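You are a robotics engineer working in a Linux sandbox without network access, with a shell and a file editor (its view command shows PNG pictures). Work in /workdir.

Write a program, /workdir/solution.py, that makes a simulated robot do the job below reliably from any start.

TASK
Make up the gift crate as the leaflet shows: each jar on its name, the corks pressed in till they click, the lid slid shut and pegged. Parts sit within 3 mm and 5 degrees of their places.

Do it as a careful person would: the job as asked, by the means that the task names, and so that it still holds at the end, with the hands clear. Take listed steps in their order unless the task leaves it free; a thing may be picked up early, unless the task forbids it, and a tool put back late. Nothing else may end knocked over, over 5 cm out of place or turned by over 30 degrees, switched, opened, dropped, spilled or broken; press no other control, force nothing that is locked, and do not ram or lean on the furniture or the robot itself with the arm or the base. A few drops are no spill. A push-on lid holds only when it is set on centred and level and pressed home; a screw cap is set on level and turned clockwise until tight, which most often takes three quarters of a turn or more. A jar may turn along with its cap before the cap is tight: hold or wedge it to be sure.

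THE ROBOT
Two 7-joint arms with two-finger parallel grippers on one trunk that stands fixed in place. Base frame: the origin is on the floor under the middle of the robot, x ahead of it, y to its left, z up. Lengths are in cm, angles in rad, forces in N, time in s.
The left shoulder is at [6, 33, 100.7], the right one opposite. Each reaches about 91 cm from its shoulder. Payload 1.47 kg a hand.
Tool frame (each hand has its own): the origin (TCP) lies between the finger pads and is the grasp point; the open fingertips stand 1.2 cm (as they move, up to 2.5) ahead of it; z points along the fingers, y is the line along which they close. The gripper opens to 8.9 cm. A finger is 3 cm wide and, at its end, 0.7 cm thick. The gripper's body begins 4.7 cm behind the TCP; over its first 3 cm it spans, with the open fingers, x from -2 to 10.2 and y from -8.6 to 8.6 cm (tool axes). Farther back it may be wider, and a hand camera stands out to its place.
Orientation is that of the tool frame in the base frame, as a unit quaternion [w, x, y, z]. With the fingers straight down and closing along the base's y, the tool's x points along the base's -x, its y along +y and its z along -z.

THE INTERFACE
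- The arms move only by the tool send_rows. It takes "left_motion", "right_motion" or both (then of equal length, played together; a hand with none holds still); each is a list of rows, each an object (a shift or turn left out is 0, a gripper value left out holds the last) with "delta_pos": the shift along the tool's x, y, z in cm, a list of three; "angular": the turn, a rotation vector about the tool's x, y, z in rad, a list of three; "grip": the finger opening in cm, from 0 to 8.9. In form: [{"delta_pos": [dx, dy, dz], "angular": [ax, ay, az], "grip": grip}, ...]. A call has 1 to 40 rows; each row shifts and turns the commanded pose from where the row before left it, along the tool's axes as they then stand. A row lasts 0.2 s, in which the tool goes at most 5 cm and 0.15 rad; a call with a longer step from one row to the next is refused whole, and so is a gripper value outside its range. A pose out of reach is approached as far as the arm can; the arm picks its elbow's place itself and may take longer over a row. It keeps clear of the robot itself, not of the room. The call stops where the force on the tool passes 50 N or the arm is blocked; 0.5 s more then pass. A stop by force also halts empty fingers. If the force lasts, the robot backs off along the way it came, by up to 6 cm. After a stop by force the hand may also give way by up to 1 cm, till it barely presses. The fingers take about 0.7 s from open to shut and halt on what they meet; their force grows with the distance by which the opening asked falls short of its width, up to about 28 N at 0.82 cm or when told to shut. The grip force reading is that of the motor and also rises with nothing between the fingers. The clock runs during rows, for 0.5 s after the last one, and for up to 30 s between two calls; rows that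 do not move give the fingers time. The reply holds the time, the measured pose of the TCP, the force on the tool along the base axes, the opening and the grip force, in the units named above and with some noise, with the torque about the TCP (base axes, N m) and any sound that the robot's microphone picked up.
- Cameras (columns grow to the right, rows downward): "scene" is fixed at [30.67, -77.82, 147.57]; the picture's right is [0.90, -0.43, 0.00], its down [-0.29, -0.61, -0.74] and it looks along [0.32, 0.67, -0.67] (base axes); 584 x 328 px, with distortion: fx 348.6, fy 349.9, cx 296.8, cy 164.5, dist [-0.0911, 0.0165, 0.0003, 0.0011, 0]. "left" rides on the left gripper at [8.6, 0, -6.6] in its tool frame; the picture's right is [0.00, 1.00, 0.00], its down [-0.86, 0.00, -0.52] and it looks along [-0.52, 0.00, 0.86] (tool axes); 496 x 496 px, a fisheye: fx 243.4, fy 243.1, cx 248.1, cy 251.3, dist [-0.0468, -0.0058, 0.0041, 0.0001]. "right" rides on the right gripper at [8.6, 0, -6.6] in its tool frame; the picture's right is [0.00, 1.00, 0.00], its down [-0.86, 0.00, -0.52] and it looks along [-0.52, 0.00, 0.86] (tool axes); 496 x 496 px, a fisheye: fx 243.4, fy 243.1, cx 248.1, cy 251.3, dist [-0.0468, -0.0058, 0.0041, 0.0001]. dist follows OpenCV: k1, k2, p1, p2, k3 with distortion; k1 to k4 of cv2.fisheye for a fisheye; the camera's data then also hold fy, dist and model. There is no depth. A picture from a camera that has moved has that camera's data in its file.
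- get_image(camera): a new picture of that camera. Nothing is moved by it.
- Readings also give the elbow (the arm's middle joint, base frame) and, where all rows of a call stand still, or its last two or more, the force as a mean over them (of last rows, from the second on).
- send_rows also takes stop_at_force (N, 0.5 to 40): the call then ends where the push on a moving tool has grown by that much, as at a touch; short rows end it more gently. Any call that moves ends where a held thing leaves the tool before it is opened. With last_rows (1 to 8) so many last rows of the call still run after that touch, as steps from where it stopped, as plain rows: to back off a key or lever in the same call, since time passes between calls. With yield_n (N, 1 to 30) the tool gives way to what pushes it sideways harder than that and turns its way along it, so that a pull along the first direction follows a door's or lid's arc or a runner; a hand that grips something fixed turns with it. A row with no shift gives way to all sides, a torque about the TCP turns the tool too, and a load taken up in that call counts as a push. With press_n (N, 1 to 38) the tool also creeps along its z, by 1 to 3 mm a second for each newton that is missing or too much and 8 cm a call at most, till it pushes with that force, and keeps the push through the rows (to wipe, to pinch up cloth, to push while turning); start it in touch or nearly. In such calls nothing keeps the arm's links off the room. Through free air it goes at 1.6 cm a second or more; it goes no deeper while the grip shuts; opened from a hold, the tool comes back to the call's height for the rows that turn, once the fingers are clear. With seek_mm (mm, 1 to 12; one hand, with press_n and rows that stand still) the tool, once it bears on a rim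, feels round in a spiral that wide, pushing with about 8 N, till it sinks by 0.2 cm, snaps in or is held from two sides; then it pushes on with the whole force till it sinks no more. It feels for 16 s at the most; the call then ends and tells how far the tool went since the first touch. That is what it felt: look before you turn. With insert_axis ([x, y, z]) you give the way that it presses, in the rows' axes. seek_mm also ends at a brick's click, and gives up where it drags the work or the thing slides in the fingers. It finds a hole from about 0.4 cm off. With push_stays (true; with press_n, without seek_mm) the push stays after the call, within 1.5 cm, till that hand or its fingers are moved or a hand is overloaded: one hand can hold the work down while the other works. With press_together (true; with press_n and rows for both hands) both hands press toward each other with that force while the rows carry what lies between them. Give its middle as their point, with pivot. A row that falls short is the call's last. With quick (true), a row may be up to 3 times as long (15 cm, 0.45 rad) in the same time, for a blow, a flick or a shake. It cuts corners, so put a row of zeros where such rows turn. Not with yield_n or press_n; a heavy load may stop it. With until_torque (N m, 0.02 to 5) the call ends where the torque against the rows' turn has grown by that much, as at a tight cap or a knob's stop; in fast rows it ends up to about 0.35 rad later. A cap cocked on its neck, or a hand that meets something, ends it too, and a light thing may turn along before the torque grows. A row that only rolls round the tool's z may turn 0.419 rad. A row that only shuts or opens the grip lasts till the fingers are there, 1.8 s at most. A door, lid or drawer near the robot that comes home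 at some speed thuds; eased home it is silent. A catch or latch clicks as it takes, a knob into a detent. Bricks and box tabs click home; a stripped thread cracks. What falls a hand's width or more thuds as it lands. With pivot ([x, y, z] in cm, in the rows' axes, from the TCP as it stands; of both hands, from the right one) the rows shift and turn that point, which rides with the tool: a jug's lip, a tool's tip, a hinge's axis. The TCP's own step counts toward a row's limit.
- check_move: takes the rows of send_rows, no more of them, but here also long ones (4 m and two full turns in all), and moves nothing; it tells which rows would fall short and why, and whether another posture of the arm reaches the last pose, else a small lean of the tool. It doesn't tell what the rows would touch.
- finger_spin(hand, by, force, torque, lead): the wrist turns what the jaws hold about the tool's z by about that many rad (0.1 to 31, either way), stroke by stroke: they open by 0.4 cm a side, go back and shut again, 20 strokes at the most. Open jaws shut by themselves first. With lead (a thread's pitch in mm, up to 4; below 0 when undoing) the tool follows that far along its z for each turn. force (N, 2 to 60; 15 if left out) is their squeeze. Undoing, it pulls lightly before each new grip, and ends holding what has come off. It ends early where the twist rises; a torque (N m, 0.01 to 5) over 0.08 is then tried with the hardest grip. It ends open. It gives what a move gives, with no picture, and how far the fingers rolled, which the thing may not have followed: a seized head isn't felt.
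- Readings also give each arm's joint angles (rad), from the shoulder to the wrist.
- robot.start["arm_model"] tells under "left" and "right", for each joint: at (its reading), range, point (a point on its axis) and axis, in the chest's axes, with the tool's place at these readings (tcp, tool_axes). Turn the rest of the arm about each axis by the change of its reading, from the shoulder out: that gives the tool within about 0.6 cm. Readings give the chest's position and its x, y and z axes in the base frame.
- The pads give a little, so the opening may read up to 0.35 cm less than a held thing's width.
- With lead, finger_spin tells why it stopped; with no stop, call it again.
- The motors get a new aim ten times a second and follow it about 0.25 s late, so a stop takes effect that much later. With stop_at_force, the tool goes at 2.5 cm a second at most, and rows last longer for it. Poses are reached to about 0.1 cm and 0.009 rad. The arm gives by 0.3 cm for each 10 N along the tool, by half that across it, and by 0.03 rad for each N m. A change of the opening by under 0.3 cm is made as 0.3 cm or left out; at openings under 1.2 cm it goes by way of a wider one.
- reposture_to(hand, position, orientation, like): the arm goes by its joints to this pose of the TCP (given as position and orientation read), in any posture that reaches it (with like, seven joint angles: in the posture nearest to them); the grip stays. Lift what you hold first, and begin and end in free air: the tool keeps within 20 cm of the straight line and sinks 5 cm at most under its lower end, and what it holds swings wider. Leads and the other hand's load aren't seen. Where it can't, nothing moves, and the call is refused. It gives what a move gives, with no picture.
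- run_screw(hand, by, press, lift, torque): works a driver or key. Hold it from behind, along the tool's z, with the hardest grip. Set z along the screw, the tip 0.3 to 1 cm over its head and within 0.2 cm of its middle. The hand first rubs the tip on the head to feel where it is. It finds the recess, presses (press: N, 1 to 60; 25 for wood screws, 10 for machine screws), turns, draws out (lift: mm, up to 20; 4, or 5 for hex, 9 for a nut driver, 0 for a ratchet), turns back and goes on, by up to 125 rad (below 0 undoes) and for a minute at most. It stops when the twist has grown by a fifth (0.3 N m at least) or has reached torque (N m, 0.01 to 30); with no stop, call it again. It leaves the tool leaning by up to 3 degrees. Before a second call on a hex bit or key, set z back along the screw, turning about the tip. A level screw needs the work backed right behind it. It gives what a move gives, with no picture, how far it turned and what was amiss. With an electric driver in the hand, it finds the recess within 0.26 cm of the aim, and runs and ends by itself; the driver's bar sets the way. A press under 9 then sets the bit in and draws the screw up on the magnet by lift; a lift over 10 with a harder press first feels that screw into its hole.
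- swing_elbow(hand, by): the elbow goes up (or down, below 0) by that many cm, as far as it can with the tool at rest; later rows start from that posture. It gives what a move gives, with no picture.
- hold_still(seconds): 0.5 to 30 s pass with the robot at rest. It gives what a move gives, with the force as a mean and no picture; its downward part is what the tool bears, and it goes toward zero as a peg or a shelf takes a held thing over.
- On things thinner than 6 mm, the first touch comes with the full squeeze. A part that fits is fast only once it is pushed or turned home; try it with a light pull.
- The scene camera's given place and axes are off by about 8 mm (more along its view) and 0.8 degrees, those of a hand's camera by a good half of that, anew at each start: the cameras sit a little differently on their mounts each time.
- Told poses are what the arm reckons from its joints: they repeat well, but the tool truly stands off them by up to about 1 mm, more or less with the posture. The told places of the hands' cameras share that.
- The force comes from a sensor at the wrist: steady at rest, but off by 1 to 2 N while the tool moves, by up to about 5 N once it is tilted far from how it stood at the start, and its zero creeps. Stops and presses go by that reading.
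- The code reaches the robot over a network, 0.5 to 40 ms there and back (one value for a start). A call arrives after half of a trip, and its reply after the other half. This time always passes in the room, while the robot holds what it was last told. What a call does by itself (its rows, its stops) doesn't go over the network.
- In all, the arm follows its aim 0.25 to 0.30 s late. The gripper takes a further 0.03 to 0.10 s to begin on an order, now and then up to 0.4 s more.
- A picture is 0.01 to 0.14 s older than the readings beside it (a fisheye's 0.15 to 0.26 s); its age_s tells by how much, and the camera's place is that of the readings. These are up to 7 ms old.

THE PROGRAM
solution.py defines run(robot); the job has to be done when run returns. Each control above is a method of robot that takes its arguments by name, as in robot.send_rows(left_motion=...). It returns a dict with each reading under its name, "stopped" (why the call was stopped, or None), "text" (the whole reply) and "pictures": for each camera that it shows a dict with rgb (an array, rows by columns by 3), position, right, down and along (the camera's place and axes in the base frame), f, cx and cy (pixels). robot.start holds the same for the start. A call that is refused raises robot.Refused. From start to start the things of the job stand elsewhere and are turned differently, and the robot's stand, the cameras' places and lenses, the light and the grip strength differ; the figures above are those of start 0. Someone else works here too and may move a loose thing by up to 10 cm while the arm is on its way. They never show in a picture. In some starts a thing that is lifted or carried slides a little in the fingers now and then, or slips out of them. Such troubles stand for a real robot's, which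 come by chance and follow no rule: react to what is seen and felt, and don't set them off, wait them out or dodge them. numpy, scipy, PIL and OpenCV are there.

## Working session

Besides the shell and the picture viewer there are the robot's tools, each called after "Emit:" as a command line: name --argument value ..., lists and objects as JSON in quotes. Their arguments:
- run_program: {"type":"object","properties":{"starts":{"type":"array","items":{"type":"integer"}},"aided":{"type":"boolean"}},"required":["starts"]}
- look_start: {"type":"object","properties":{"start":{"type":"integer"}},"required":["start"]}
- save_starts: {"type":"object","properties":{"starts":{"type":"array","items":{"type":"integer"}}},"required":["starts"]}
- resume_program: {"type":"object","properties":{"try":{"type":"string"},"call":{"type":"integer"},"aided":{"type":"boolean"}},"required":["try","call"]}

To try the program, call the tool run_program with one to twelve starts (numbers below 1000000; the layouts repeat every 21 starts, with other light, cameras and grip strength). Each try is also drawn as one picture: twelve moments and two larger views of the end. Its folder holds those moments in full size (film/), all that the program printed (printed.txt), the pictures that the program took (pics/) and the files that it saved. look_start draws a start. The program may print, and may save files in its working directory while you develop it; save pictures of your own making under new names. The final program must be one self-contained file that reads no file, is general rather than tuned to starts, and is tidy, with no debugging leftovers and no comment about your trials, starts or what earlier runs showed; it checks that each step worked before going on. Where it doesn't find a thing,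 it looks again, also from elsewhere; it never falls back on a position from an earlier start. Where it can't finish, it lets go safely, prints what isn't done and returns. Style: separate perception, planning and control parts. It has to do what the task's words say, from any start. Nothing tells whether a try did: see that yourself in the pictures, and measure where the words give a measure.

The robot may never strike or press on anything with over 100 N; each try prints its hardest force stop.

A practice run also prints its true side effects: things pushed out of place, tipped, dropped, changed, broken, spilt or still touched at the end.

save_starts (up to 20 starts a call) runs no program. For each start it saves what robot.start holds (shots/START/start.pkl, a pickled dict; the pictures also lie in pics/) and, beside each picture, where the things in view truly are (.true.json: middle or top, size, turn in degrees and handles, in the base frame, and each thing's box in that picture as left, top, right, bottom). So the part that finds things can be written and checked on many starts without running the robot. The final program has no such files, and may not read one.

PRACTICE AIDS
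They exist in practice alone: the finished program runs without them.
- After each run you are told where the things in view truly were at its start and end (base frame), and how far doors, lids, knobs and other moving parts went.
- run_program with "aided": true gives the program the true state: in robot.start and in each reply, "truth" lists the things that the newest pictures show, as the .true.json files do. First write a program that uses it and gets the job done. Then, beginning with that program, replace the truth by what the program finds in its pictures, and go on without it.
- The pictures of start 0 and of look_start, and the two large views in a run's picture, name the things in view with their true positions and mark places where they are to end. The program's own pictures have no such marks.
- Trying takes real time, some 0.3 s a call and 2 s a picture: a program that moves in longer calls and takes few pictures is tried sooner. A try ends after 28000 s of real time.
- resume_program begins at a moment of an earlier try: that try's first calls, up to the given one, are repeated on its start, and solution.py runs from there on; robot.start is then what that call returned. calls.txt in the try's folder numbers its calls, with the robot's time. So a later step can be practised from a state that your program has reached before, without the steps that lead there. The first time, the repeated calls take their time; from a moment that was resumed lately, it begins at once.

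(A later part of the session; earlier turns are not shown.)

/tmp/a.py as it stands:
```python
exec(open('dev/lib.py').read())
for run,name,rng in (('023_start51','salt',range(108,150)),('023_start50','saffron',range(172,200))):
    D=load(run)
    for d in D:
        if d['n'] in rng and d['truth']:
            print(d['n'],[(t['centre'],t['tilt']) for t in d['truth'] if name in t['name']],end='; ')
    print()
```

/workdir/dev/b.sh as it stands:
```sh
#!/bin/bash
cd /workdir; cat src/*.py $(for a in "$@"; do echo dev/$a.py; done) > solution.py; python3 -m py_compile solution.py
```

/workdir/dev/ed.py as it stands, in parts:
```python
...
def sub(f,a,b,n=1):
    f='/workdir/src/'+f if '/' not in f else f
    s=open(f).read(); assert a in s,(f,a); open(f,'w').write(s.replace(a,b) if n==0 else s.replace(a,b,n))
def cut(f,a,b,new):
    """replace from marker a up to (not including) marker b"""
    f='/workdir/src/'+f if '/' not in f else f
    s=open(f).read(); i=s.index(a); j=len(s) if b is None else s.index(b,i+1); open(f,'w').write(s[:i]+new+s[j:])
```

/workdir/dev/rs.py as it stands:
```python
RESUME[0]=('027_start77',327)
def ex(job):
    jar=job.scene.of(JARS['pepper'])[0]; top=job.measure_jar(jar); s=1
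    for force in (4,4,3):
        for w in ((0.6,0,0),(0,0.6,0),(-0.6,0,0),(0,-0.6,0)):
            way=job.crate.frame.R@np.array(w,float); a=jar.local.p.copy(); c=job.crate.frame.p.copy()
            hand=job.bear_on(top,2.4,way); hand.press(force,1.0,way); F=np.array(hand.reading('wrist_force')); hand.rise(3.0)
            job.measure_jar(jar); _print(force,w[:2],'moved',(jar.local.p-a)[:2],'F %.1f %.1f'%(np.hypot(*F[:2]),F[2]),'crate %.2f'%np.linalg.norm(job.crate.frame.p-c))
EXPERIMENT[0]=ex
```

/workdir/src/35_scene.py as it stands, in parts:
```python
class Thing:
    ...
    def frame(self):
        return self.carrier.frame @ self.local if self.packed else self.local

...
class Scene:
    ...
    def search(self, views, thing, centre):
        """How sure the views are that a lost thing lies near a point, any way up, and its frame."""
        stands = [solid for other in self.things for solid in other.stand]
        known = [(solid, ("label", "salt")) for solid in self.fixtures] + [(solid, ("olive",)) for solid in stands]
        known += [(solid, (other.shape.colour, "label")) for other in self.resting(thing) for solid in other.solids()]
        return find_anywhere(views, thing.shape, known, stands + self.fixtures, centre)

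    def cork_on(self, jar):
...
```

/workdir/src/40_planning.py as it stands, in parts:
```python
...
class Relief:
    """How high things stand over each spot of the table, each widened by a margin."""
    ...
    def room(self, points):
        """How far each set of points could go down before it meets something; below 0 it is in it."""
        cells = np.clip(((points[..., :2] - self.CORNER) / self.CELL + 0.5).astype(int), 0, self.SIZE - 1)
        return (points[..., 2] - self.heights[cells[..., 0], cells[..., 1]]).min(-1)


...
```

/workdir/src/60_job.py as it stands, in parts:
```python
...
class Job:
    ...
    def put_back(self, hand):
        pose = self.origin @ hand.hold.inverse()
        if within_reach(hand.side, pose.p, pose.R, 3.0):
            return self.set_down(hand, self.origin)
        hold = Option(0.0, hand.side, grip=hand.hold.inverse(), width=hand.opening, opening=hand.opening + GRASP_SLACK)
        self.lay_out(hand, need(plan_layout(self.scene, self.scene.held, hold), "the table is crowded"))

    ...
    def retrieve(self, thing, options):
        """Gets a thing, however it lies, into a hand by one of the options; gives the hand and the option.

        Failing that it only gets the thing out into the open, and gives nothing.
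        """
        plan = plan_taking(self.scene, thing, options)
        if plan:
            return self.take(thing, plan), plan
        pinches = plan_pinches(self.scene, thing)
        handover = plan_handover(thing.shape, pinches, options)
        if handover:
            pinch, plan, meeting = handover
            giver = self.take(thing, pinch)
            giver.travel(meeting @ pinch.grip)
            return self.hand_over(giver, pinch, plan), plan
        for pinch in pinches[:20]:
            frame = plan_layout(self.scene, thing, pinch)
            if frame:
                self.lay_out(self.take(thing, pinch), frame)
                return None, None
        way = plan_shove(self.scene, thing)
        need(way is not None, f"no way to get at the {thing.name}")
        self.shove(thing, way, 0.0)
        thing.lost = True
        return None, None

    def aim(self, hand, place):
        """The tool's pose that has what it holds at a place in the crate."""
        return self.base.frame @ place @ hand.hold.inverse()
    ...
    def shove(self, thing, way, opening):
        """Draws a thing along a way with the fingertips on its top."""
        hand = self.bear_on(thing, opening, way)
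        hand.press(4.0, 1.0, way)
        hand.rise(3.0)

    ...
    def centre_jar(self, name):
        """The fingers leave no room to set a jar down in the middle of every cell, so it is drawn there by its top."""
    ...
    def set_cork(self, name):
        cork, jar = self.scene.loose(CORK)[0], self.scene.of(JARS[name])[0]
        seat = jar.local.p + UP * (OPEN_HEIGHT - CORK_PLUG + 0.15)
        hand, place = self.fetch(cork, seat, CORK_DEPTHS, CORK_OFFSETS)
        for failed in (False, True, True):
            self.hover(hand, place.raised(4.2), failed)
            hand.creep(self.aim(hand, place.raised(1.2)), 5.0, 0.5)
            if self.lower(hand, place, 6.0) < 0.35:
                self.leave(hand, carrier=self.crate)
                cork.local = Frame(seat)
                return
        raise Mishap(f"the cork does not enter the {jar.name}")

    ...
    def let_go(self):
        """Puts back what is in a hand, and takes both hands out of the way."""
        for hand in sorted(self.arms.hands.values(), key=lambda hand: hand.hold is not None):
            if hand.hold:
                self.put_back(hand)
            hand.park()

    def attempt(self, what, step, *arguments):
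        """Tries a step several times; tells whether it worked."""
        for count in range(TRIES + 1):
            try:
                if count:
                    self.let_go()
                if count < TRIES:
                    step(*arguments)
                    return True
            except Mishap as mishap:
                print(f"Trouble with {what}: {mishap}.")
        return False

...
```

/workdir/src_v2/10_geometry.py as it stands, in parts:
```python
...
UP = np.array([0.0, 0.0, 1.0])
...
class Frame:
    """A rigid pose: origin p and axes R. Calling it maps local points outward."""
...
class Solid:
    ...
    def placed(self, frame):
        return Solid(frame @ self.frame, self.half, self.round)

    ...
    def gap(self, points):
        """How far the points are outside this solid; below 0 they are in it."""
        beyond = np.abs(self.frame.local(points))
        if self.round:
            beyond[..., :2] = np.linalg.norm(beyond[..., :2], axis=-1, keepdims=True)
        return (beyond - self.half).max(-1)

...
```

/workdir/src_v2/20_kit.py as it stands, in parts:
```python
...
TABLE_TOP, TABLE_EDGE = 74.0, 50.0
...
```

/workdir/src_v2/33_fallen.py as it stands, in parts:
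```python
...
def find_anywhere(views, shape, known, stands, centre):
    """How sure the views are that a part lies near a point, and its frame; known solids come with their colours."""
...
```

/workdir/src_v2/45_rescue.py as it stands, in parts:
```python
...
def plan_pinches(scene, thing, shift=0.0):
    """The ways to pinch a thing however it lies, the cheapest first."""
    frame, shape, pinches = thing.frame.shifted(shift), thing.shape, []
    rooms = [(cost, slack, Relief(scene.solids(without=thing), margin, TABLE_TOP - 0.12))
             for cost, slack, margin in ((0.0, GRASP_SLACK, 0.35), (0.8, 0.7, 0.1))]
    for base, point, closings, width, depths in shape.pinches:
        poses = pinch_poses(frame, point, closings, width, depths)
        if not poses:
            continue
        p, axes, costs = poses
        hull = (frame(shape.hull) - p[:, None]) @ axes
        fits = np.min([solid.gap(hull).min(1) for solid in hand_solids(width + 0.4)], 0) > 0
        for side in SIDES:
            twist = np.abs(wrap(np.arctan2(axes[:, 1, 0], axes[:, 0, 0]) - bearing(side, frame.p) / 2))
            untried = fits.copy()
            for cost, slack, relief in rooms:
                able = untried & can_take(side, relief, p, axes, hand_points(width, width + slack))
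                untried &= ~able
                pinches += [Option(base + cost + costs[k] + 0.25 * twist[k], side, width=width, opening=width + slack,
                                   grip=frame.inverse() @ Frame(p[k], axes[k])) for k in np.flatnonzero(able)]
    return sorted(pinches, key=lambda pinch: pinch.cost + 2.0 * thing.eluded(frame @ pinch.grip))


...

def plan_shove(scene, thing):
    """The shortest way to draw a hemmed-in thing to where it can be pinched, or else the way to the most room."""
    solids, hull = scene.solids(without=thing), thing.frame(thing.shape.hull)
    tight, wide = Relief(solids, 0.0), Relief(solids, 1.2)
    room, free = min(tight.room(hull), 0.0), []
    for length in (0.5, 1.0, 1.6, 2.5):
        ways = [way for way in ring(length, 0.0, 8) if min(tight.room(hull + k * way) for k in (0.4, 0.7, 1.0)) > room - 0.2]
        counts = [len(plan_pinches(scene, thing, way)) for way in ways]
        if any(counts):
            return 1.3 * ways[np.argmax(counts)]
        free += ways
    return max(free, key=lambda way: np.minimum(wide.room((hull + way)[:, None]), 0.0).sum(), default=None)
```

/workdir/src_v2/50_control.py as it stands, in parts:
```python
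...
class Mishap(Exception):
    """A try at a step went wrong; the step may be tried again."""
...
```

```bash
cd /workdir; cat src/33_fallen.py; sed -n 1,50p src/40_planning.py; grep -n "def leaflet_solids" -A12 src/20_kit.py
```

```text
class Evidence:
    """What in a view speaks for a fallen part: edges, and its colours, where nothing known explains them."""

    def __init__(self, view, sketch, known):
        self.view, self.sketch = view, sketch
        eye, rays = view.eye.p, view.rays()[::2, ::2]
        depth = (TABLE_TOP - eye[2]) / np.minimum(rays[..., 2], -1e-3)
        likeness = {colour: view.likeness(colour)[::2, ::2] for colour in COLOURS}
        explained = 1.0 * ((eye + rays * depth[..., None])[..., 0] < TABLE_EDGE + 1)
        for solid, colours in known:
            near = rays @ unit(solid.frame.p - eye) > np.cos(solid.size_from(eye))
            entry = np.full_like(depth, np.inf)
            entry[near] = solid.entry(eye, rays[near])
            explained = np.where(entry < depth, np.max([likeness[colour] for colour in colours], 0), explained)
            depth = np.minimum(depth, entry)
        self.depth = (depth * view.sees(eye + 15.0 * rays, margin=0.3)).astype(np.float32)
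        explained = np.maximum(explained, likeness["table"])
        self.tints = np.dstack([likeness[colour] - 0.7 * explained for colour in sketch.palette]).astype(np.float32)
        down, right = np.gradient(view.smooth / (view.smooth.mean(-1, keepdims=True) + 60), axis=(0, 1))
        doubled = ((right + 1j * down) ** 2).sum(-1)
        doubled /= np.abs(doubled) + 0.03 ** 2
        expected = self.edges_of([solid for solid, _ in known])
        doubled -= expected * np.maximum((doubled * expected.conj()).real, 0)
        self.edges = np.dstack([doubled.real, doubled.imag]).astype(np.float32)

    def edges_of(self, solids):
        """A picture of the solids' edges, each pixel a complex number with twice the angle of its edge's normal."""
        view, picture = self.view, np.zeros(self.view.rgb.shape[:2], complex)
        lines = [line(a, b, 0.06) for solid in solids for a, b in solid.edges(view.eye.p)]
        starts, ends = (np.vstack([points[part] for points in lines]) for part in (slice(-1), slice(1, None)))
        pixels = view.project(starts)
        seen = np.linalg.norm(starts - view.eye.p, axis=1) < view.lookup(self.depth, pixels / 2) + 0.8
        steps = (view.project(ends) - pixels)[seen] @ (1j, -1)
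        columns, rows = np.clip(np.round(pixels[seen]).astype(int), 0, len(picture) - 1).T
        np.add.at(picture, (rows, columns), steps ** 2 / (np.abs(steps) + 1e-9))
        picture = 9.0 * ndimage.gaussian_filter(picture, 2.0)
        return picture / np.maximum(np.abs(picture), 1.0)

    def scores(self, middles, axes, blur, round):
        """How well the sketch matches at each of these poses, and how much of it shows, with the view blurred."""
        view, sketch = self.view, self.sketch
        towards = view.eye.p - middles
        facing = (unit(towards)[:, None] @ axes)[:, 0]
        if round:
            axes = axes @ turn(np.arctan2(facing[:, 1], facing[:, 0])[:, None] * UP)
            facing = (unit(towards)[:, None] @ axes)[:, 0]

        def place(points):
            offsets = turned(points - sketch.middle, axes) - towards[:, None]
            pixels = view.project((view.eye.p + offsets).astype(np.float32))
            return pixels, np.linalg.norm(offsets, axis=-1) < view.lookup(self.depth, pixels / 2) + 0.7

        pixels, seen = place(sketch.dabs)
        tints = view.lookup(cv2.GaussianBlur(self.tints, (0, 0), blur / 2), pixels / 2).reshape(*seen.shape, -1)
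        weights = sketch.areas * np.maximum(facing @ sketch.normals.T, 0)
        tint = (tints[:, np.arange(seen.shape[1]), sketch.colours] * weights * seen).sum(1) / (weights.sum(1) + 0.05 * sketch.areas.sum())

        pixels, seen = place(sketch.strokes)
        ways = unit(place(sketch.strokes + 0.1 * sketch.ways)[0] - pixels)
        edges = view.lookup(cv2.GaussianBlur(self.edges, (0, 0), blur), pixels) * np.hypot(1, blur / 2.5)
        agree = edges[..., 0] * (ways[..., 1] ** 2 - ways[..., 0] ** 2) - 2 * edges[..., 1] * ways[..., 0] * ways[..., 1]
        weights = sketch.lengths * np.clip(0.5 + 3 * np.maximum(*(facing @ side.T for side in sketch.sides)), 0, 1)
        edge = ((np.minimum(agree, 0.8) - 0.15) * weights * seen).sum(1) / (weights.sum(1) + 1e-6)
        return 0.4 * tint + edge


def drawn_in(hulls, by):
    """Hulls around their middles, made narrower in plan; a pose that is about right then clears the walls beside it."""
    share = 1 - np.minimum(0.6, by / (np.linalg.norm(hulls[..., :2], axis=-1, keepdims=True) + 1e-6))
    return np.concatenate([hulls[..., :2] * share, hulls[..., 2:]], -1)


def unrest(hulls, middles, hard, soft, slack):
    """How far each pose is from a state of rest: sunk into a hard relief, or not borne on all sides by a soft one."""
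    aloft = np.maximum(soft.room((hulls + middles[:, None])[:, :, None]) - slack, 0)
    borne = (hulls @ ring(1.0, 0.0, 8).T - 3.0 * aloft[..., None]).max(1).min(-1)
    sunk = -hard.room(drawn_in(hulls, slack) + middles[:, None])
    borne = np.minimum(borne, 2.0 * (middles[:, 0] - TABLE_EDGE))
    return 1.5 * np.maximum(sunk - slack, 0) + 0.5 * np.clip(-borne - slack - 0.15, 0, 4)


def scatter(random, hull, round, relief, centre, reach, count=15000):
    """Middles and axes of a part let down at random onto a relief; most are then rocked till they lie low."""
    def axes_of(angles):
        return Rotation.from_euler("ZYX", angles).as_matrix().astype(np.float32)

    def heights(angles):
        return -relief.room(drawn_in(turned(hull, axes_of(angles)), 0.9) + spots[:, None])

    spots = np.c_[centre[:2] + random.uniform(-reach, reach, (count, 2)), np.zeros(count)].astype(np.float32)
    rocked = random.random(count) < (0.4 if round else 0.7)
    roll = np.where(rocked, random.uniform(0, 4, count), random.integers(4, size=count)) * np.pi / 2
    angles = np.c_[random.uniform(0, 2 * np.pi, count), np.zeros(count), roll]
    lowest = heights(angles)
    for step in np.geomspace(0.5, 0.1, 14):
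        varied = angles + random.normal(0, step, (count, 3)) * rocked[:, None] * (0.0, 0.5 * (not round), 1.0)
        height = heights(varied)
        angles, lowest = np.where((height < lowest)[:, None], varied, angles), np.minimum(height, lowest)
    return spots + lowest[:, None] * UP, axes_of(angles)


def seek_fallen(views, shape, known, hard, soft, centre, reach):
    """The likeliest poses of a part that may lie any way up on anything, as (score, frame).

    Each of many poses drawn at random is varied, less and less, while the poorer ones drop out.
    """
    random, sketch = np.random.default_rng(0), shape.sketch
    evidence = [Evidence(view, sketch, known) for view in views]
    hull, size = (sketch.hull - sketch.middle).astype(np.float32), np.abs(sketch.hull - sketch.middle).max()
    lever = np.full(3, size) if shape.round else np.array([1.8, size, size])
    middles, axes = map(np.vstack, zip(*(scatter(random, hull, shape.round, relief, centre, reach) for relief in (hard, soft))))
    brood = 1
    for step, keep in zip(np.geomspace(0.8, 0.05, 15), np.geomspace(1000, 12, 15).astype(int)):
        scores = np.mean([e.scores(middles, axes, max(1.0, 7 * step), shape.round) for e in evidence], 0)
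        scores -= 0.15 * unrest(turned(hull, axes), middles, hard, soft, 0.15 + step)
        kept = scores.reshape(-1, brood).argmax(1) + np.arange(0, len(scores), brood)
        kept = kept[np.argsort(-scores[kept])[:keep]]
        found = [(scores[k], Frame(middles[k] - axes[k] @ sketch.middle, axes[k])) for k in kept[:12]]
        brood = 16 if keep > 100 else 40
        kept = np.repeat(kept, brood)
        varied = random.normal(0, step, (len(kept), 6)) * (random.random((len(kept), 6)) < 0.6)
        varied[::brood] = 0.0
        flips = np.pi * (np.arange(len(kept)) % 8 == 1)[:, None] * (1, 0, 0)
        middles, axes = middles[kept] + varied[:, :3], axes[kept] @ turn(varied[:, 3:] / lever) @ turn(flips)
    return found


def unwedged(frame, hull, relief):
    """The frame, moved the least way sideways that takes a part out of the walls beside it."""
    ways = np.vstack([np.zeros(3)] + [ring(length, 0.0, 16) for length in np.arange(0.1, 0.9, 0.1)])
    return frame.shifted(ways[np.argmax(relief.room(frame(hull) + ways[:, None]) > -0.5)])


def fit_fallen(views, shape, frame, blockers, hard, relief):
    """Fits a fallen part freely, and then as standing or lying level if that does about as well."""
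    def fit(frame, turns):
        freedoms = [(0, 0.3), (1, 0.3), (2, 0.3)] + [(axis, 0.1) for axis in turns]
        return Fit(views, shape, frame, freedoms, blockers, (3, 2), Frame(frame(middle)), shape.silhouette)

    middle = shape.sketch.middle
    best = fit(frame, (3, 4, 5))
    axes = best.frame.R
    if shape.round:
        axes = axes @ turn_z(heading(axes[2]))
    k = np.abs(axes[2]).argmax()
    lean = np.cross(axes[:, k] * np.sign(axes[2, k]), UP)
    if np.linalg.norm(lean) < 0.25 + shape.slope:
        level = turn(unit(lean) * np.arcsin(np.linalg.norm(lean))) @ axes @ turn((0.0, shape.slope * (k == 0), 0.0))
        other = fit(Frame(best.frame(middle) - level @ middle, level), (5,))
        if other.count > 0.92 * best.count:
            best = other
    else:
        best.frame = Frame(best.frame.p, axes)
    if shape.round:
        best.frame = unwedged(best.frame, shape.hull, hard)
    hull = best.frame(shape.hull)
    hull = hull[hull[:, 0] >= min(TABLE_EDGE + 1.5, hull[:, 0].max())]
    room = relief.room(hull)
    best.frame = best.frame.raised(max(TABLE_TOP - hull[:, 2].min(), -room * (abs(room) < 0.35)))
    return best


def slots_up(views, shape, frame, blockers):
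    """A divider's frame, turned over if its slots show better from the other edge."""
    def contrast(frame):
        total = 0.0
        for view in views:
            points = frame(shape.slots[:, None] + np.multiply.outer((-0.5, -0.1, 0.0, 0.1, 0.5), (1, 0, 0)))
            seen = view.sees(points[:, 2], blockers)
            before, *slot, after = np.moveaxis(view.sample(view.rgb, points), 1, 0)
            sides = np.array([np.linalg.norm(slot - side, axis=-1) for side in (before, after)]).min(0).max(0)
            total += np.sum(seen * np.minimum(sides / (before + after + 20).mean(-1), 0.25)) * abs(unit(frame.local(view.eye.p))[1])
        return total * (1.0 + 0.5 * frame.R[2, 2])

    return max(frame, frame @ Frame((0, 0, DIVIDER_HEIGHT), FINGERS_DOWN), key=contrast)


def find_anywhere(views, shape, known, stands, centre):
    """How sure the views are that a part lies near a point, and its frame; known solids come with their colours."""
    solids = [solid for solid, _ in known]
    hard = Relief([solid.grown(-0.1) for solid in solids if solid not in stands], 0.0)
    soft = Relief([Solid(solid.frame, solid.half + (0.35, 0.35, 0.0), solid.round) for solid in solids], 0.0)
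    relief, fits, seen = Relief(solids, -0.1), [], []
    for score, frame in seek_fallen(views, shape, known, hard, soft, centre, 12.0):
        middle = frame(shape.sketch.middle)
        if all(np.linalg.norm(middle - other) > 0.6 for other in seen) and len(seen) < 3:
            fit = fit_fallen(views, shape, frame, solids, hard, relief)
            fits, seen = fits + [(score * min(1.0, fit.share / 0.8) ** 2, fit.frame)], seen + [middle]
    score, frame = max(fits, key=lambda fit: fit[0])
    return score, slots_up(views, shape, frame, solids) if len(shape.slots) else frame
# ======================================================================================
# Planning
# ======================================================================================

LEANS = np.radians(np.arange(0, 46, 5))
PINCH_LEANS = np.radians(np.arange(-30, 61, 10))
YAWS = np.radians(np.arange(-120, 120.1, 7.5))
PAD_SHIFTS = (-0.8, -0.4, 0.0, 0.4, 0.8)
PAD_PLACES = (-1.3, -0.8, 0.0, 0.8, 1.3)
GRASP_SLACK, RELEASE_SLACK = 1.4, 0.4    # how much wider than the thing the fingers stand
HEADROOM = 0.12                          # kept between the gripper and what lies under it
CARRY_GAP = 1.2                          # kept around the gripper and its load on their way
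SAG = 0.9                                # and more under the load, which may slide down in the fingers
MIDDLE = np.array([61.0, 3.0, TABLE_TOP])    # where both arms work with ease
EASY_REACH = 70.5                        # from a shoulder, with the fingers straight down
PARKED = {side: Frame((58.0, y, 96.0), tool_axes(0.0, 0.1)) for side, y in zip(SIDES, (42.0, -42.0))}


class Relief:
    """How high things stand over each spot of the table, each widened by a margin."""

    CELL, CORNER, SIZE = 0.05, np.array([40.0, -75.0]), np.array([1400, 2800])

    def __init__(self, solids, margin, ground=TABLE_TOP):
        self.heights = np.full(self.SIZE, ground, np.float32)
        tops = [solid.corners()[:, 2].max() for solid in solids]
        for k in np.argsort(tops):
            cells = (solids[k].grown(margin).corners()[:, :2] - self.CORNER) / self.CELL
            outline = cv2.convexHull(np.round(cells[:, ::-1] * 16).astype(np.int32))
            cv2.fillConvexPoly(self.heights, outline, float(max(tops[k], ground)), shift=4)

    def room(self, points):
        """How far each set of points could go down before it meets something; below 0 it is in it."""
        cells = np.clip(((points[..., :2] - self.CORNER) / self.CELL + 0.5).astype(int), 0, self.SIZE - 1)
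        return (points[..., 2] - self.heights[cells[..., 0], cells[..., 1]]).min(-1)


def tool_at(tips, axes, opening):
    """The tool's pose that puts the middle of its fingertips at a point."""
    return Frame(tips - axes[:, 2] * tip_ahead(opening), axes)


def within_reach(side, p, axes, rise=0.0):
    """Whether the arm gets to these poses, and also as far above them."""
    aimed = np.arctan2(axes[..., 1, 0], axes[..., 0, 0]) - bearing(side, np.reshape(p, (-1, 3))[0])
    furthest = np.maximum(stretch(side, p, axes), stretch(side, p + UP * rise, axes))
    return (furthest <= MAX_STRETCH) & (np.abs(wrap(aimed)) < np.radians(135))


def viewpoint(scene, side, points, point, height, yaw=None, back=0.0):
270:def leaflet_solids():
271-    """The leaflet leans back from its foot; x runs along the foot and y away from the robot."""
272-    return [Solid.box((-22.0, 22.0), (0.47 * z - 0.5, 18.0), (z, z + 1.5)) for z in np.arange(0.0, 27.0, 1.5)]
273-
274-
275-CRATE, LID, CORK, PEG = crate_shape(), lid_shape(), cork_shape(), peg_shape()
276-LONG_DIVIDER = divider_shape(25.5, 9.4, (-PITCH, 0.0, PITCH), (1.8, DIVIDER_HEIGHT))
277-SHORT_DIVIDER = divider_shape(12.7, 3.9, (0.0,), (0.0, 1.8))
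278-JARS = {name: jar_shape(name) for name in CELLS}
```

```bash
cd /workdir; sed -n 240,275p src/40_planning.py; grep -n "pinch" src/20_kit.py; grep -n "FOUND salt\|DROP salt\|PRINT" runs/027_start77/log.txt | cut -c1-200 | head -30
```

```text
            blocked = sum(any(relief.room(pose(points)) <= 0 for pose in poses) for relief in reliefs)
            if blocked < len(reliefs):
                options.append(Option(a + b + 2.0 * blocked, side, grip=grip, width=width, opening=opening, journey=journey))
    return sorted(options, key=lambda option: option.cost)


def way_out(axes):
    """The steepest way along the pads, by which the fingers come and go."""
    return unit(UP - axes[..., 1] * axes[..., 2, 1, None])


def can_take(side, relief, p, axes, points):
    """Whether a hand with these points on it gets down to each of a stack of poses, and up from there."""
    able = within_reach(side, p, axes, RIM + 1) & (axes[:, 2, 2] < -0.45) & (np.abs(axes[:, 2, 1]) < 0.8)
    for out in (0.0, 1.5, 3.5):
        if able.any():
            able[able] = relief.room(turned(points, axes[able]) + (p + out * way_out(axes))[able, None]) > 0
    return able


def plan_taking(scene, thing, options):
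    """The first of the options by which a thing can be taken from where it is."""
    for margin in (0.5, 0.2):
        relief = Relief(scene.solids(without=thing), margin)
        for option in options:
            pose = thing.frame @ option.grip
            points = hand_points(option.width, option.opening)
            if can_take(option.side, relief, pose.p[None], pose.R[None], points)[0] and not thing.eluded(pose):
                return option
    return None


def edge_grips(top, yaws, width, depth, leans=LEANS[:8]):
    """Grips from above on an edge, with the lowest corner of the fingertips at this depth."""
    return [(lean, tool_at(top - UP * (depth - 1.5 * np.sin(lean)), tool_axes(yaw, lean), width))
            for yaw, lean in product(yaws, leans)]
154:    A part that may fall has a sketch to be sought by and pinches to be picked up by, each given as
161:        self.sketch, self.pinches, self.slots = None, [], ()
210:        shape.pinches += [(0.05 * abs(x), (x, 0, top / 2), END_TO_END, top, (0.8, 0.45, 0.2))]
211:        shape.pinches += [(0.05 * abs(x), (x, 0, z), FACE_TO_FACE, 0.3, (0.6,)) for z in (0.7, top - 0.7)]
225:    shape.pinches = [(0.2 * z, (0, 0, z), ACROSS, 4.1, (1.2, 0.6, 0.0, -0.4)) for z in (0.8, top / 2, top - 0.8)]
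226:    shape.pinches += [(1.2, (0, 0, top / 2), END_TO_END, top, (0.6, -0.3, -1.1, -1.55))]
239:    shape.pinches = [(0.0, (0, 0, 1.35), ACROSS, 2 * CORK_RADIUS, (0.9, 0.4, 0.0)),
266:    shape.pinches = [(0.0, (0, 0, 1.3), ACROSS, 0.5, (0.8, 0.45, 0.25)), (0.5, (0, 0, 3.8), ACROSS, 1.6, (0.6, 0.2))]
311:PRINT Trouble with the olive jar: the olive jar slipped out of the fingers.
435:PRINT Trouble with the pepper jar: the pepper jar slipped out of the fingers.
510:PRINT Trouble with the pepper jar: the pepper jar stays off its name.
604:DROP salt jar call 393 [68.61  5.   88.62]
605:PRINT Trouble with the salt jar: the salt jar slipped out of the fingers.
627:FOUND salt jar pic 94 [69.03  6.03 76.7 ] crate [-9.91 -2.9   2.7 ] tilt 90 true 90 err [-0.07 -0.07 -0.  ]
706:FOUND salt jar pic 108 [69.64  6.08 76.7 ] crate [-10.03  -2.3    2.7 ] tilt 90 true 90 err [-0.16 -0.02 -0.  ]
752:FOUND salt jar pic 113 [69.04  6.32 76.7 ] crate [-10.23  -2.9    2.7 ] tilt 90 true 90 err [-0.06  0.02 -0.  ]
790:FOUND salt jar pic 118 [69.17  6.36 76.7 ] crate [-10.3   -2.81   2.7 ] tilt 90 true 90 err [-0.03 -0.04 -0.  ]
1041:FOUND salt jar pic 183 [ 87.35 -26.89  77.28] crate [21.22 18.27  3.28] tilt 133 true 90 err [ 18.15 -33.39   0.58]
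1053:PRINT Trouble with the salt jar: no way to get at the salt jar.
1251:FOUND salt jar pic 237 [ 87.36 -26.9   77.27] crate [21.26 18.25  3.27] tilt 135 true 90 err [ 18.16 -33.4    0.57]
1263:PRINT Trouble with the salt jar: no way to get at the salt jar.
1468:FOUND salt jar pic 295 [69.16  6.48 76.7 ] crate [-10.4   -2.82   2.7 ] tilt 90 true 90 err [-0.04 -0.02 -0.  ]
1507:FOUND salt jar pic 300 [69.05  6.34 76.7 ] crate [-10.25  -2.99   2.7 ] tilt 90 true 90 err [-0.05  0.04 -0.  ]
1544:FOUND salt jar pic 305 [69.21  6.39 76.7 ] crate [-10.28  -2.78   2.7 ] tilt 90 true 90 err [ 0.01 -0.01 -0.  ]
1689:FOUND salt jar pic 338 [69.18  6.43 76.7 ] crate [-10.37  -2.83   2.7 ] tilt 90 true 90 err [-0.02  0.03 -0.  ]
1760:FOUND salt jar pic 351 [69.16  6.11 76.7 ] crate [-10.05  -2.79   2.7 ] tilt 90 true 90 err [-0.04  0.01 -0.  ]
1780:PRINT Trouble with the salt jar: the salt jar could not be brought over.
1804:FOUND salt jar pic 356 [69.18  6.19 76.7 ] crate [-10.14  -2.78   2.7 ] tilt 90 true 90 err [-0.02 -0.01 -0.  ]
1846:FOUND salt jar pic 362 [69.19  6.22 76.7 ] crate [-10.23  -2.8    2.7 ] tilt 90 true 90 err [-0.01  0.02 -0.  ]
1918:FOUND salt jar pic 375 [69.2  6.3 76.7] crate [-10.28  -2.79   2.7 ] tilt 90 true 90 err [ 0.  0. -0.]
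2142:FOUND salt jar pic 432 [ 87.37 -26.91  77.35] crate [21.16 18.25  3.35] tilt 133 true 90 err [ 18.17 -33.31   0.65]
2154:PRINT Trouble with the salt jar: no way to get at the salt jar.
2197:FOUND salt jar pic 446 [ 87.34 -26.95  77.76] crate [21.24 18.24  3.76] tilt 136 true 90 err [ 18.14 -33.35   1.06]
2206:PRINT Trouble with the salt jar: the salt jar or a neighbour has moved.
2310:PRINT Trouble with the saffron jar: the saffron jar slipped out of the fingers.
2798:PRINT Trouble with the saffron jar: no way to get at the saffron jar.
3055:PRINT Trouble with the saffron jar: no way to get at the saffron jar.
3302:PRINT Trouble with the saffron jar: no way to get at the saffron jar.
```

```bash
cd /workdir; cat dev/ed.py; python3 - <<'E'
exec(open('dev/ed.py').read())
sub('60_job.py','''        self.shove(thing, way, 0.0)
        thing.lost = True
        return None, None
''','''        try:
            self.shove(thing, way, 0.0)
        finally:
            thing.lost = True
        return None, None
''')
sub('60_job.py','''        raise Mishap(f"the cork does not enter the {jar.name}")''','''        self.put_back(hand)
        self.centre_jar(name)
        raise Mishap(f"the cork does not enter the {jar.name}")''')
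cut('45_rescue.py','def plan_shove(','    for length in (0.5','''def plan_shove(scene, thing):
    """The shortest way to draw a hemmed-in thing to where it can be pinched, or else the way to the most room."""
    def jammed(way):
        return np.sum(tight.room((hull + way)[:, None]) < -0.3)

    solids, hull = scene.solids(without=thing), thing.frame(thing.shape.hull)
    tight, wide, free = Relief(solids, -0.15), Relief(solids, 1.2), []
''')
sub('45_rescue.py','min(tight.room(hull + k * way) for k in (0.4, 0.7, 1.0)) > room - 0.2]','max(jammed(k * way) for k in (0.4, 0.7, 1.0)) <= jammed(0.0)]')
E
sed -n '/^def plan_shove/,$p' src/45_rescue.py; grep -n "after call 315" -A60 runs/027_start80/log.txt | grep -v " fit " | cut -c1-190 | head -50
```

```text
import re
def sub(f,a,b,n=1):
    f='/workdir/src/'+f if '/' not in f else f
    s=open(f).read(); assert a in s,(f,a); open(f,'w').write(s.replace(a,b) if n==0 else s.replace(a,b,n))
def cut(f,a,b,new):
    """replace from marker a up to (not including) marker b"""
    f='/workdir/src/'+f if '/' not in f else f
    s=open(f).read(); i=s.index(a); j=len(s) if b is None else s.index(b,i+1); open(f,'w').write(s[:i]+new+s[j:])
def plan_shove(scene, thing):
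    """The shortest way to draw a hemmed-in thing to where it can be pinched, or else the way to the most room."""
    def jammed(way):
        return np.sum(tight.room((hull + way)[:, None]) < -0.3)

    solids, hull = scene.solids(without=thing), thing.frame(thing.shape.hull)
    tight, wide, free = Relief(solids, -0.15), Relief(solids, 1.2), []
    for length in (0.5, 1.0, 1.6, 2.5):
        ways = [way for way in ring(length, 0.0, 8) if max(jammed(k * way) for k in (0.4, 0.7, 1.0)) <= jammed(0.0)]
        counts = [len(plan_pinches(scene, thing, way)) for way in ways]
        if any(counts):
            return 1.3 * ways[np.argmax(counts)]
        free += ways
    return max(free, key=lambda way: np.minimum(wide.room((hull + way)[:, None]), 0.0).sum(), default=None)
491:STEP 16 the honey jar after call 315
492-#316 661s r let_go:2431>park:1859>head_for:1819>move:1785 p[ 57.98 -41.94  96.02] a[ 0.  6. -0.] F[-0.4 -0.1 -0.2] w6.64 g0.0 J[-1.1  0.2  1.   1.9 -0.2  1.  -0. ]  
493-#317 665s r look_at:1872>look:1866>head_for:1819>move:1785 p[62.49 -7.6  88.06] a[11. 10.  0.] F[-0.5 -0.2 -0.1] w8.83 g0.0 J[-0.2  0.6  0.8  1.7 -0.6  0.9  0.6]  
494-#318 PIC 83 r pack_jar:2271>locate:1961>glance:1952>look_at:1872>look:1867 
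496-#319 667s r look_at:1872>look:1866>head_for:1819>move:1785 p[62.8  -6.49 93.08] a[12. 10.  0.] F[-0.6 -0.2 -0.1] w8.83 g0.1 J[-0.2  0.6  0.9  1.6 -0.6  1.   0.6]  
497-#320 PIC 84 r pack_jar:2271>locate:1964>find:1914>look_at:1872>look:1867 
499-#321 669s r look_at:1872>look:1866>head_for:1819>move:1785 p[59.7  -4.24 88.59] a[13. 10.  0.] F[-0.4  0.  -0.3] w8.83 g0.0 J[-0.2  0.6  0.9  1.7 -0.7  0.9  0.7]  
500-#322 PIC 85 r pack_jar:2271>locate:1966>find_fallen:2516>find_fallen:1939>seek:1926>look_at:1872>look:1867 
501-#323 672s r look_at:1872>look:1866>head_for:1819>move:1785 p[61.26  6.7  85.07] a[-59.  33.   0.] F[-0.7 -0.2 -0.1] w8.83 g0.0 J[ 0.7  1.1  0.3  0.8 -0.8  1.5  2. ]  
502-#324 PIC 86 r pack_jar:2271>locate:1966>find_fallen:2516>find_fallen:1939>seek:1926>look_at:1872>look:1867 
503-#325 676s r look_at:1872>look:1866>head_for:1819>move:1785 p[57.19 -7.34 83.37] a[27. 32. -0.] F[-0.9 -0.3 -0.3] w8.83 g0.1 J[-0.2  0.4  0.5  2.2 -1.2  0.1  1. ]  
504-#326 PIC 87 r pack_jar:2271>locate:1966>find_fallen:2516>find_fallen:1939>seek:1926>look_at:1872>look:1867 
505-#327 680s r look_at:1872>look:1866>head_for:1819>move:1785 p[ 70.89 -12.42  84.43] a[112.  33.  -0.] F[-0.4  0.  -0.2] w8.83 g0.1 J[-0.3  1.4  1.3  0.8 -0.6  1.4 -1.5]  
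506-#328 PIC 88 r pack_jar:2271>locate:1966>find_fallen:2516>find_fallen:1939>seek:1926>look_at:1872>look:1867 
512-   find_anywhere score 0.30 [67.11 -0.77 76.7 ] tilt 90 9.7s
513-FOUND honey jar pic 85 [67.11 -0.77 76.7 ] crate [-3.55 -3.03  2.7 ] tilt 90 true 90 err [ 0.01 -0.17 -0.  ]
514-#329 694s r look_at:1872>look:1866>head_for:1819>move:1785 p[60.22  0.01 90.72] a[15. 10. -0.] F[-0.4 -0.2  0. ] w8.83 g0.1 J[-0.1  0.7  0.9  1.6 -0.7  1.   0.7]  
515-#330 PIC 89 r pack_jar:2274>fetch:2186>locate:1958>glance:1952>look_at:1872>look:1867 
517-   plan_taking None of 324 0.0s
518-   plan_pinches 5 left c3.0 w5.3/6.7 [ 3.76 -0.    2.65] z[-1.  0.  0.] y[-0.  0.  1.] 0.5s
519-   plan_handover left c3.0 w5.3/6.7 [ 3.76 -0.    2.65] z[-1.  0.  0.] y[-0.  0.  1.] -> right c0.5 w4.2/5.6 [ 0.61 -0.    6.19] z[-0.26  0.   -0.97] y[0. 1. 0.] at [61.03  2.1  85.43] 0
520-#331 699s r use:1887>park:1859>head_for:1819>move:1785 p[ 58.05 -42.03  96.02] a[ 0.  6. -0.] F[-0.6  0.2 -0.2] w8.83 g0.1 J[-1.3  0.3  1.2  1.9 -0.3  1.   0. ]  
521-#332 703s l take:2060>travel:1824>head_for:1818>move:1785 p[66.94 -0.7  85.14] a[-4. -0.  0.] F[ 0.2  0.1 -0.3] w0.0 g19.3 J[ 0.8  1.  -0.6  0.9  0.5  1.3  0.2]  
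522-#333 704s l take:2060>travel:1824>head_for:1819>move:1785 p[66.99 -0.67 84.22] a[-4. -0. -0.] F[ 0.6 -0.3 -0.7] w6.72 g0.1 J[ 0.8  1.1 -0.6  0.9  0.5  1.3  0.2]  
523-#334 PIC 90 l pack_jar:2274>fetch:2198>retrieve:2138>take:2062>look:1867 
525-#335 706s l fetch:2198>retrieve:2138>take:2063>move:1785 p[67.11 -0.63 82.76] a[-4. -0. -0.] F[ 0.1  0.  -0.3] w6.72 g0.0 J[ 0.8  1.1 -0.6  0.9  0.5  1.3  0.2]  
526-#336 709s l fetch:2198>retrieve:2138>take:2065>creep:1831 p[67.13 -0.63 80.56] a[-4. -0. -0.] F[ 0.2  0.1 -0.6] w6.72 g0.0 J[ 0.8  1.1 -0.6  0.9  0.5  1.2  0.2]  
527-#337 710s l take:2067>close_on:2589>close_on:1794>grip:1841 p[67.13 -0.99 81.13] a[-4.  0.  0.] F[ 0.1 -2.3  1.8] w1.25 g6.6 J[ 0.8  1.1 -0.6  0.9  0.5  1.2  0.2]  
528-#338 712s l take:2067>close_on:2589>close_on:1799>grip:1841 p[67.14 -0.9  81.05] a[-4.  0.  0.] F[ 0.2 -0.1 -0.9] w6.69 g0.0 J[ 0.8  1.1 -0.6  0.9  0.5  1.2  0.2]  
529-#339 714s l fetch:2198>retrieve:2138>take:2069>move:1785 p[67.18 -0.29 83.74] a[-3. -0. -0.] F[ 0.   0.1 -0.4] w6.69 g0.2 J[ 0.8  1.1 -0.6  0.9  0.5  1.3  0.2]  
530-#340 715s l fetch:2198>retrieve:2138>take:2069>move:1785 p[67.2  -0.68 84.27] a[-4. -0. -0.] F[ 0.2 -0.5 -0.5] w6.69 g0.0 J[ 0.8  1.1 -0.6  0.9  0.5  1.3  0.3]  
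531-PRINT Trouble with the honey jar: the fingers did not close on the honey jar.
532-STEP 16 the honey jar after call 340
533-#341 719s l let_go:2431>park:1859>head_for:1819>move:1785 p[58.07 42.01 96.02] a[-0.  5. -0.] F[-0.1  0.1 -0.5] w6.69 g0.0 J[ 0.7  0.2 -1.   1.9  0.3  1.  -0.4]  
534-#342 722s r look_at:1872>look:1866>head_for:1819>move:1785 p[62.75 -6.01 88.05] a[12. 10. -0.] F[-0.8 -0.1 -0.2] w8.83 g0.0 J[-0.2  0.7  0.9  1.6 -0.7  1.   0.7]  
535-#343 PIC 91 r pack_jar:2271>locate:1961>glance:1952>look_at:1872>look:1867 
537-#344 724s r look_at:1872>look:1866>head_for:1819>move:1785 p[62.86 -6.52 93.06] a[12. 10. -0.] F[-0.7  0.  -0.4] w8.83 g0.1 J[-0.3  0.6  0.9  1.6 -0.7  1.1  0.6]  
538-#345 PIC 92 r pack_jar:2271>locate:1964>find:1914>look_at:1872>look:1867 
539-#346 727s r look_at:1872>look:1866>head_for:1819>move:1785 p[49.9  -7.79 93.06] a[14. 10.  0.] F[-0.8 -0.1 -0.2] w8.83 g0.1 J[-0.8  0.2  1.4  2.1 -0.4  0.8  0.6]  
540-#347 PIC 93 r pack_jar:2271>locate:1964>find:1914>look_at:1872>look:1867 
542-#348 731s r use:1887>park:1859>head_for:1819>move:1785 p[ 58.02 -42.06  96.  ] a[0. 6. 0.] F[-0.7  0.2 -0.3] w8.83 g0.0 J[-1.3  0.4  1.3  1.9 -0.4  1.1  0.1]  
543-#349 734s l look_at:1872>look:1866>head_for:1819>move:1785 p[77.54  9.05 92.47] a[-9. 15. -0.] F[ 0.   0.  -0.1] w8.88 g0.1 J[ 0.6  1.  -0.6  0.8  0.5  1.2  0. ]  
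544-#350 PIC 94 l pack_jar:2271>locate:1964>find:1914>look_at:1872>look:1867 
546-#351 737s l look_at:1872>look:1866>head_for:1819>move:1785 p[66.78 20.71 93.05] a[-6. 10. -0.] F[ 0.  -0.1 -0.5] w8.88 g0.0 J[ 0.8  0.5 -0.8  1.6  0.4  1.  -0.2]  
547-#352 PIC 95 l pack_jar:2271>locate:1964>find:1914>look_at:1872>look:1867 
548-#353 740s l look_at:1872>look:1866>head_for:1819>move:1785 p[50.81 19.06 93.11] a[-8. 10. -0.] F[ 0.  -0.3 -0.5] w8.88 g0.0 J[ 1.2 -0.1 -0.9  2.3 -0.2  0.8  0.3]  
549-#354 PIC 96 l pack_jar:2271>locate:1964>find:1914>look_at:1872>look:1867 
551-#355 743s l use:1887>park:1859>head_for:1819>move:1785 p[58.06 41.95 96.03] a[-0.  6.  0.] F[ 0.3 -0.3 -0.5] w8.88 g0.0 J[ 0.9  0.3 -1.1  1.9  0.3  1.  -0.4]  
```

```bash
cd /workdir; python3 - <<'E'
exec(open('dev/ed.py').read())
sub('20_kit.py','(0.6, -0.3, -1.1, -1.55)','(0.6, -0.3, -1.1, -1.35)')
sub('45_rescue.py','''    rooms = [(cost, slack, Relief(scene.solids(without=thing), margin, TABLE_TOP - 0.12))
''','''    solids = [solid.placed(Frame(-0.18 * UP)) for solid in scene.solids(without=thing)]    # the tips may just bear on them
    rooms = [(cost, slack, Relief(solids, margin, TABLE_TOP - 0.12))
''')
sub('35_scene.py','''        return find_anywhere(views, thing.shape, known, stands + self.fixtures, centre)
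''','''        score, frame = find_anywhere(views, thing.shape, known, stands + self.fixtures, centre)
        on_leaflet = any(solid.gap(frame(thing.shape.hull)).min() < 0.5 for solid in self.fixtures)
        return score * (0.5 if on_leaflet else 1.0), frame    # its drawings look much like the parts
''')
sub('60_job.py','''            except Mishap as mishap:
''','''            except (Mishap, ArithmeticError, LookupError, ValueError) as mishap:
''')
E
grep -n "def placed" -A3 src/10_geometry.py; grep -n "def gap" -A10 src/10_geometry.py
echo "RESUME[0]=('027_start80',315,18)" > dev/rs.py; dev/b.sh log rs
```

```text
96:    def placed(self, frame):
97-        return Solid(frame @ self.frame, self.half, self.round)
98-
99-    def grown(self, by):
119:    def gap(self, points):
120-        """How far the points are outside this solid; below 0 they are in it."""
121-        beyond = np.abs(self.frame.local(points))
122-        if self.round:
123-            beyond[..., :2] = np.linalg.norm(beyond[..., :2], axis=-1, keepdims=True)
124-        return (beyond - self.half).max(-1)
125-
126-    def corners(self):
127-        if self.round:
128-            return self.frame(np.vstack([ring(self.half[0], z, 32) for z in (-self.half[2], self.half[2])]))
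129-        return self.frame(np.array(list(product((-1, 1), repeat=3))) * self.half)
```

Emit:
resume_program --try "027_start80" --call 315 --aided true

```text
start 80: the program ran to its end; ended at 822 s after 66 calls; force stops 0; side effects: none; picture: runs/030_start80/film.png
truly, at the start (base frame, cm): gift crate middle [69.9, -6.4, 77.7], turned -92.0 degrees; long divider middle [54.0, -8.7, 76.2], turned -95.0 degrees; short divider middle [58.0, -28.1, 76.2], turned -2.0 degrees; short divider middle [57.9, -32.5, 76.2], turned -2.0 degrees; short divider middle [57.7, -36.9, 76.2], turned -2.0 degrees; pesto jar middle [75.7, 40.5, 76.6], turned -84.0 degrees; olive jar middle [79.6, 29.2, 76.6], turned -83.0 degrees; pepper jar middle [77.5, 22.1, 76.6], turned -108.0 degrees; honey jar middle [83.7, 14.1, 76.6], turned -77.0 degrees; salt jar middle [68.4, 38.4, 76.1], turned -85.0 degrees; chilli jar middle [70.2, 31.8, 76.1], turned -72.0 degrees; juniper jar middle [67.6, 22.9, 76.1], turned -51.0 degrees; saffron jar middle [70.0, 12.2, 76.1], turned -61.0 degrees; sliding lid middle [77.1, -39.0, 75.0], turned -82.0 degrees; lid peg middle [56.9, -47.1, 76.6], turned -122.0 degrees; lid peg middle [60.2, -49.2, 76.6], turned -122.0 degrees
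truly, at the end (base frame, cm): gift crate middle [70.0, -4.8, 77.7], turned -94.0 degrees; long divider middle [70.0, -4.4, 76.4], turned -94.0 degrees; short divider middle [69.6, -10.9, 76.4], turned -4.0 degrees; short divider middle [70.4, 2.0, 76.4], turned -4.0 degrees; short divider middle [70.0, -4.4, 76.4], turned -4.0 degrees; pesto jar middle [73.8, 4.8, 77.2], turned -37.0 degrees; olive jar middle [73.4, -1.4, 77.2], turned -101.0 degrees; pepper jar middle [73.0, -7.9, 77.2], turned -119.0 degrees; honey jar middle [72.5, -14.2, 77.2], turned -123.0 degrees; salt jar middle [68.4, 38.4, 76.1], turned -85.0 degrees; chilli jar middle [69.3, 30.7, 76.1], turned -73.0 degrees; juniper jar middle [67.6, 22.9, 76.1], turned -51.0 degrees; saffron jar middle [70.0, 12.2, 76.1], turned -61.0 degrees; sliding lid middle [77.1, -39.0, 75.0], turned -82.0 degrees; lid peg middle [56.9, -47.1, 76.6], turned -122.0 degrees; lid peg middle [60.2, -49.2, 76.6], turned -122.0 degrees
The crate is made up.
VERDICT jars 8 max 33.01 lid,pegs [34.   9.5  1. ] [ 43.5 -10.1   2.6] [45.4 -6.7  2.6]
cpu 19 pics 12 calls 380
```

```bash
cd /workdir; dev/b.sh log
```

```text
(no output)
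```

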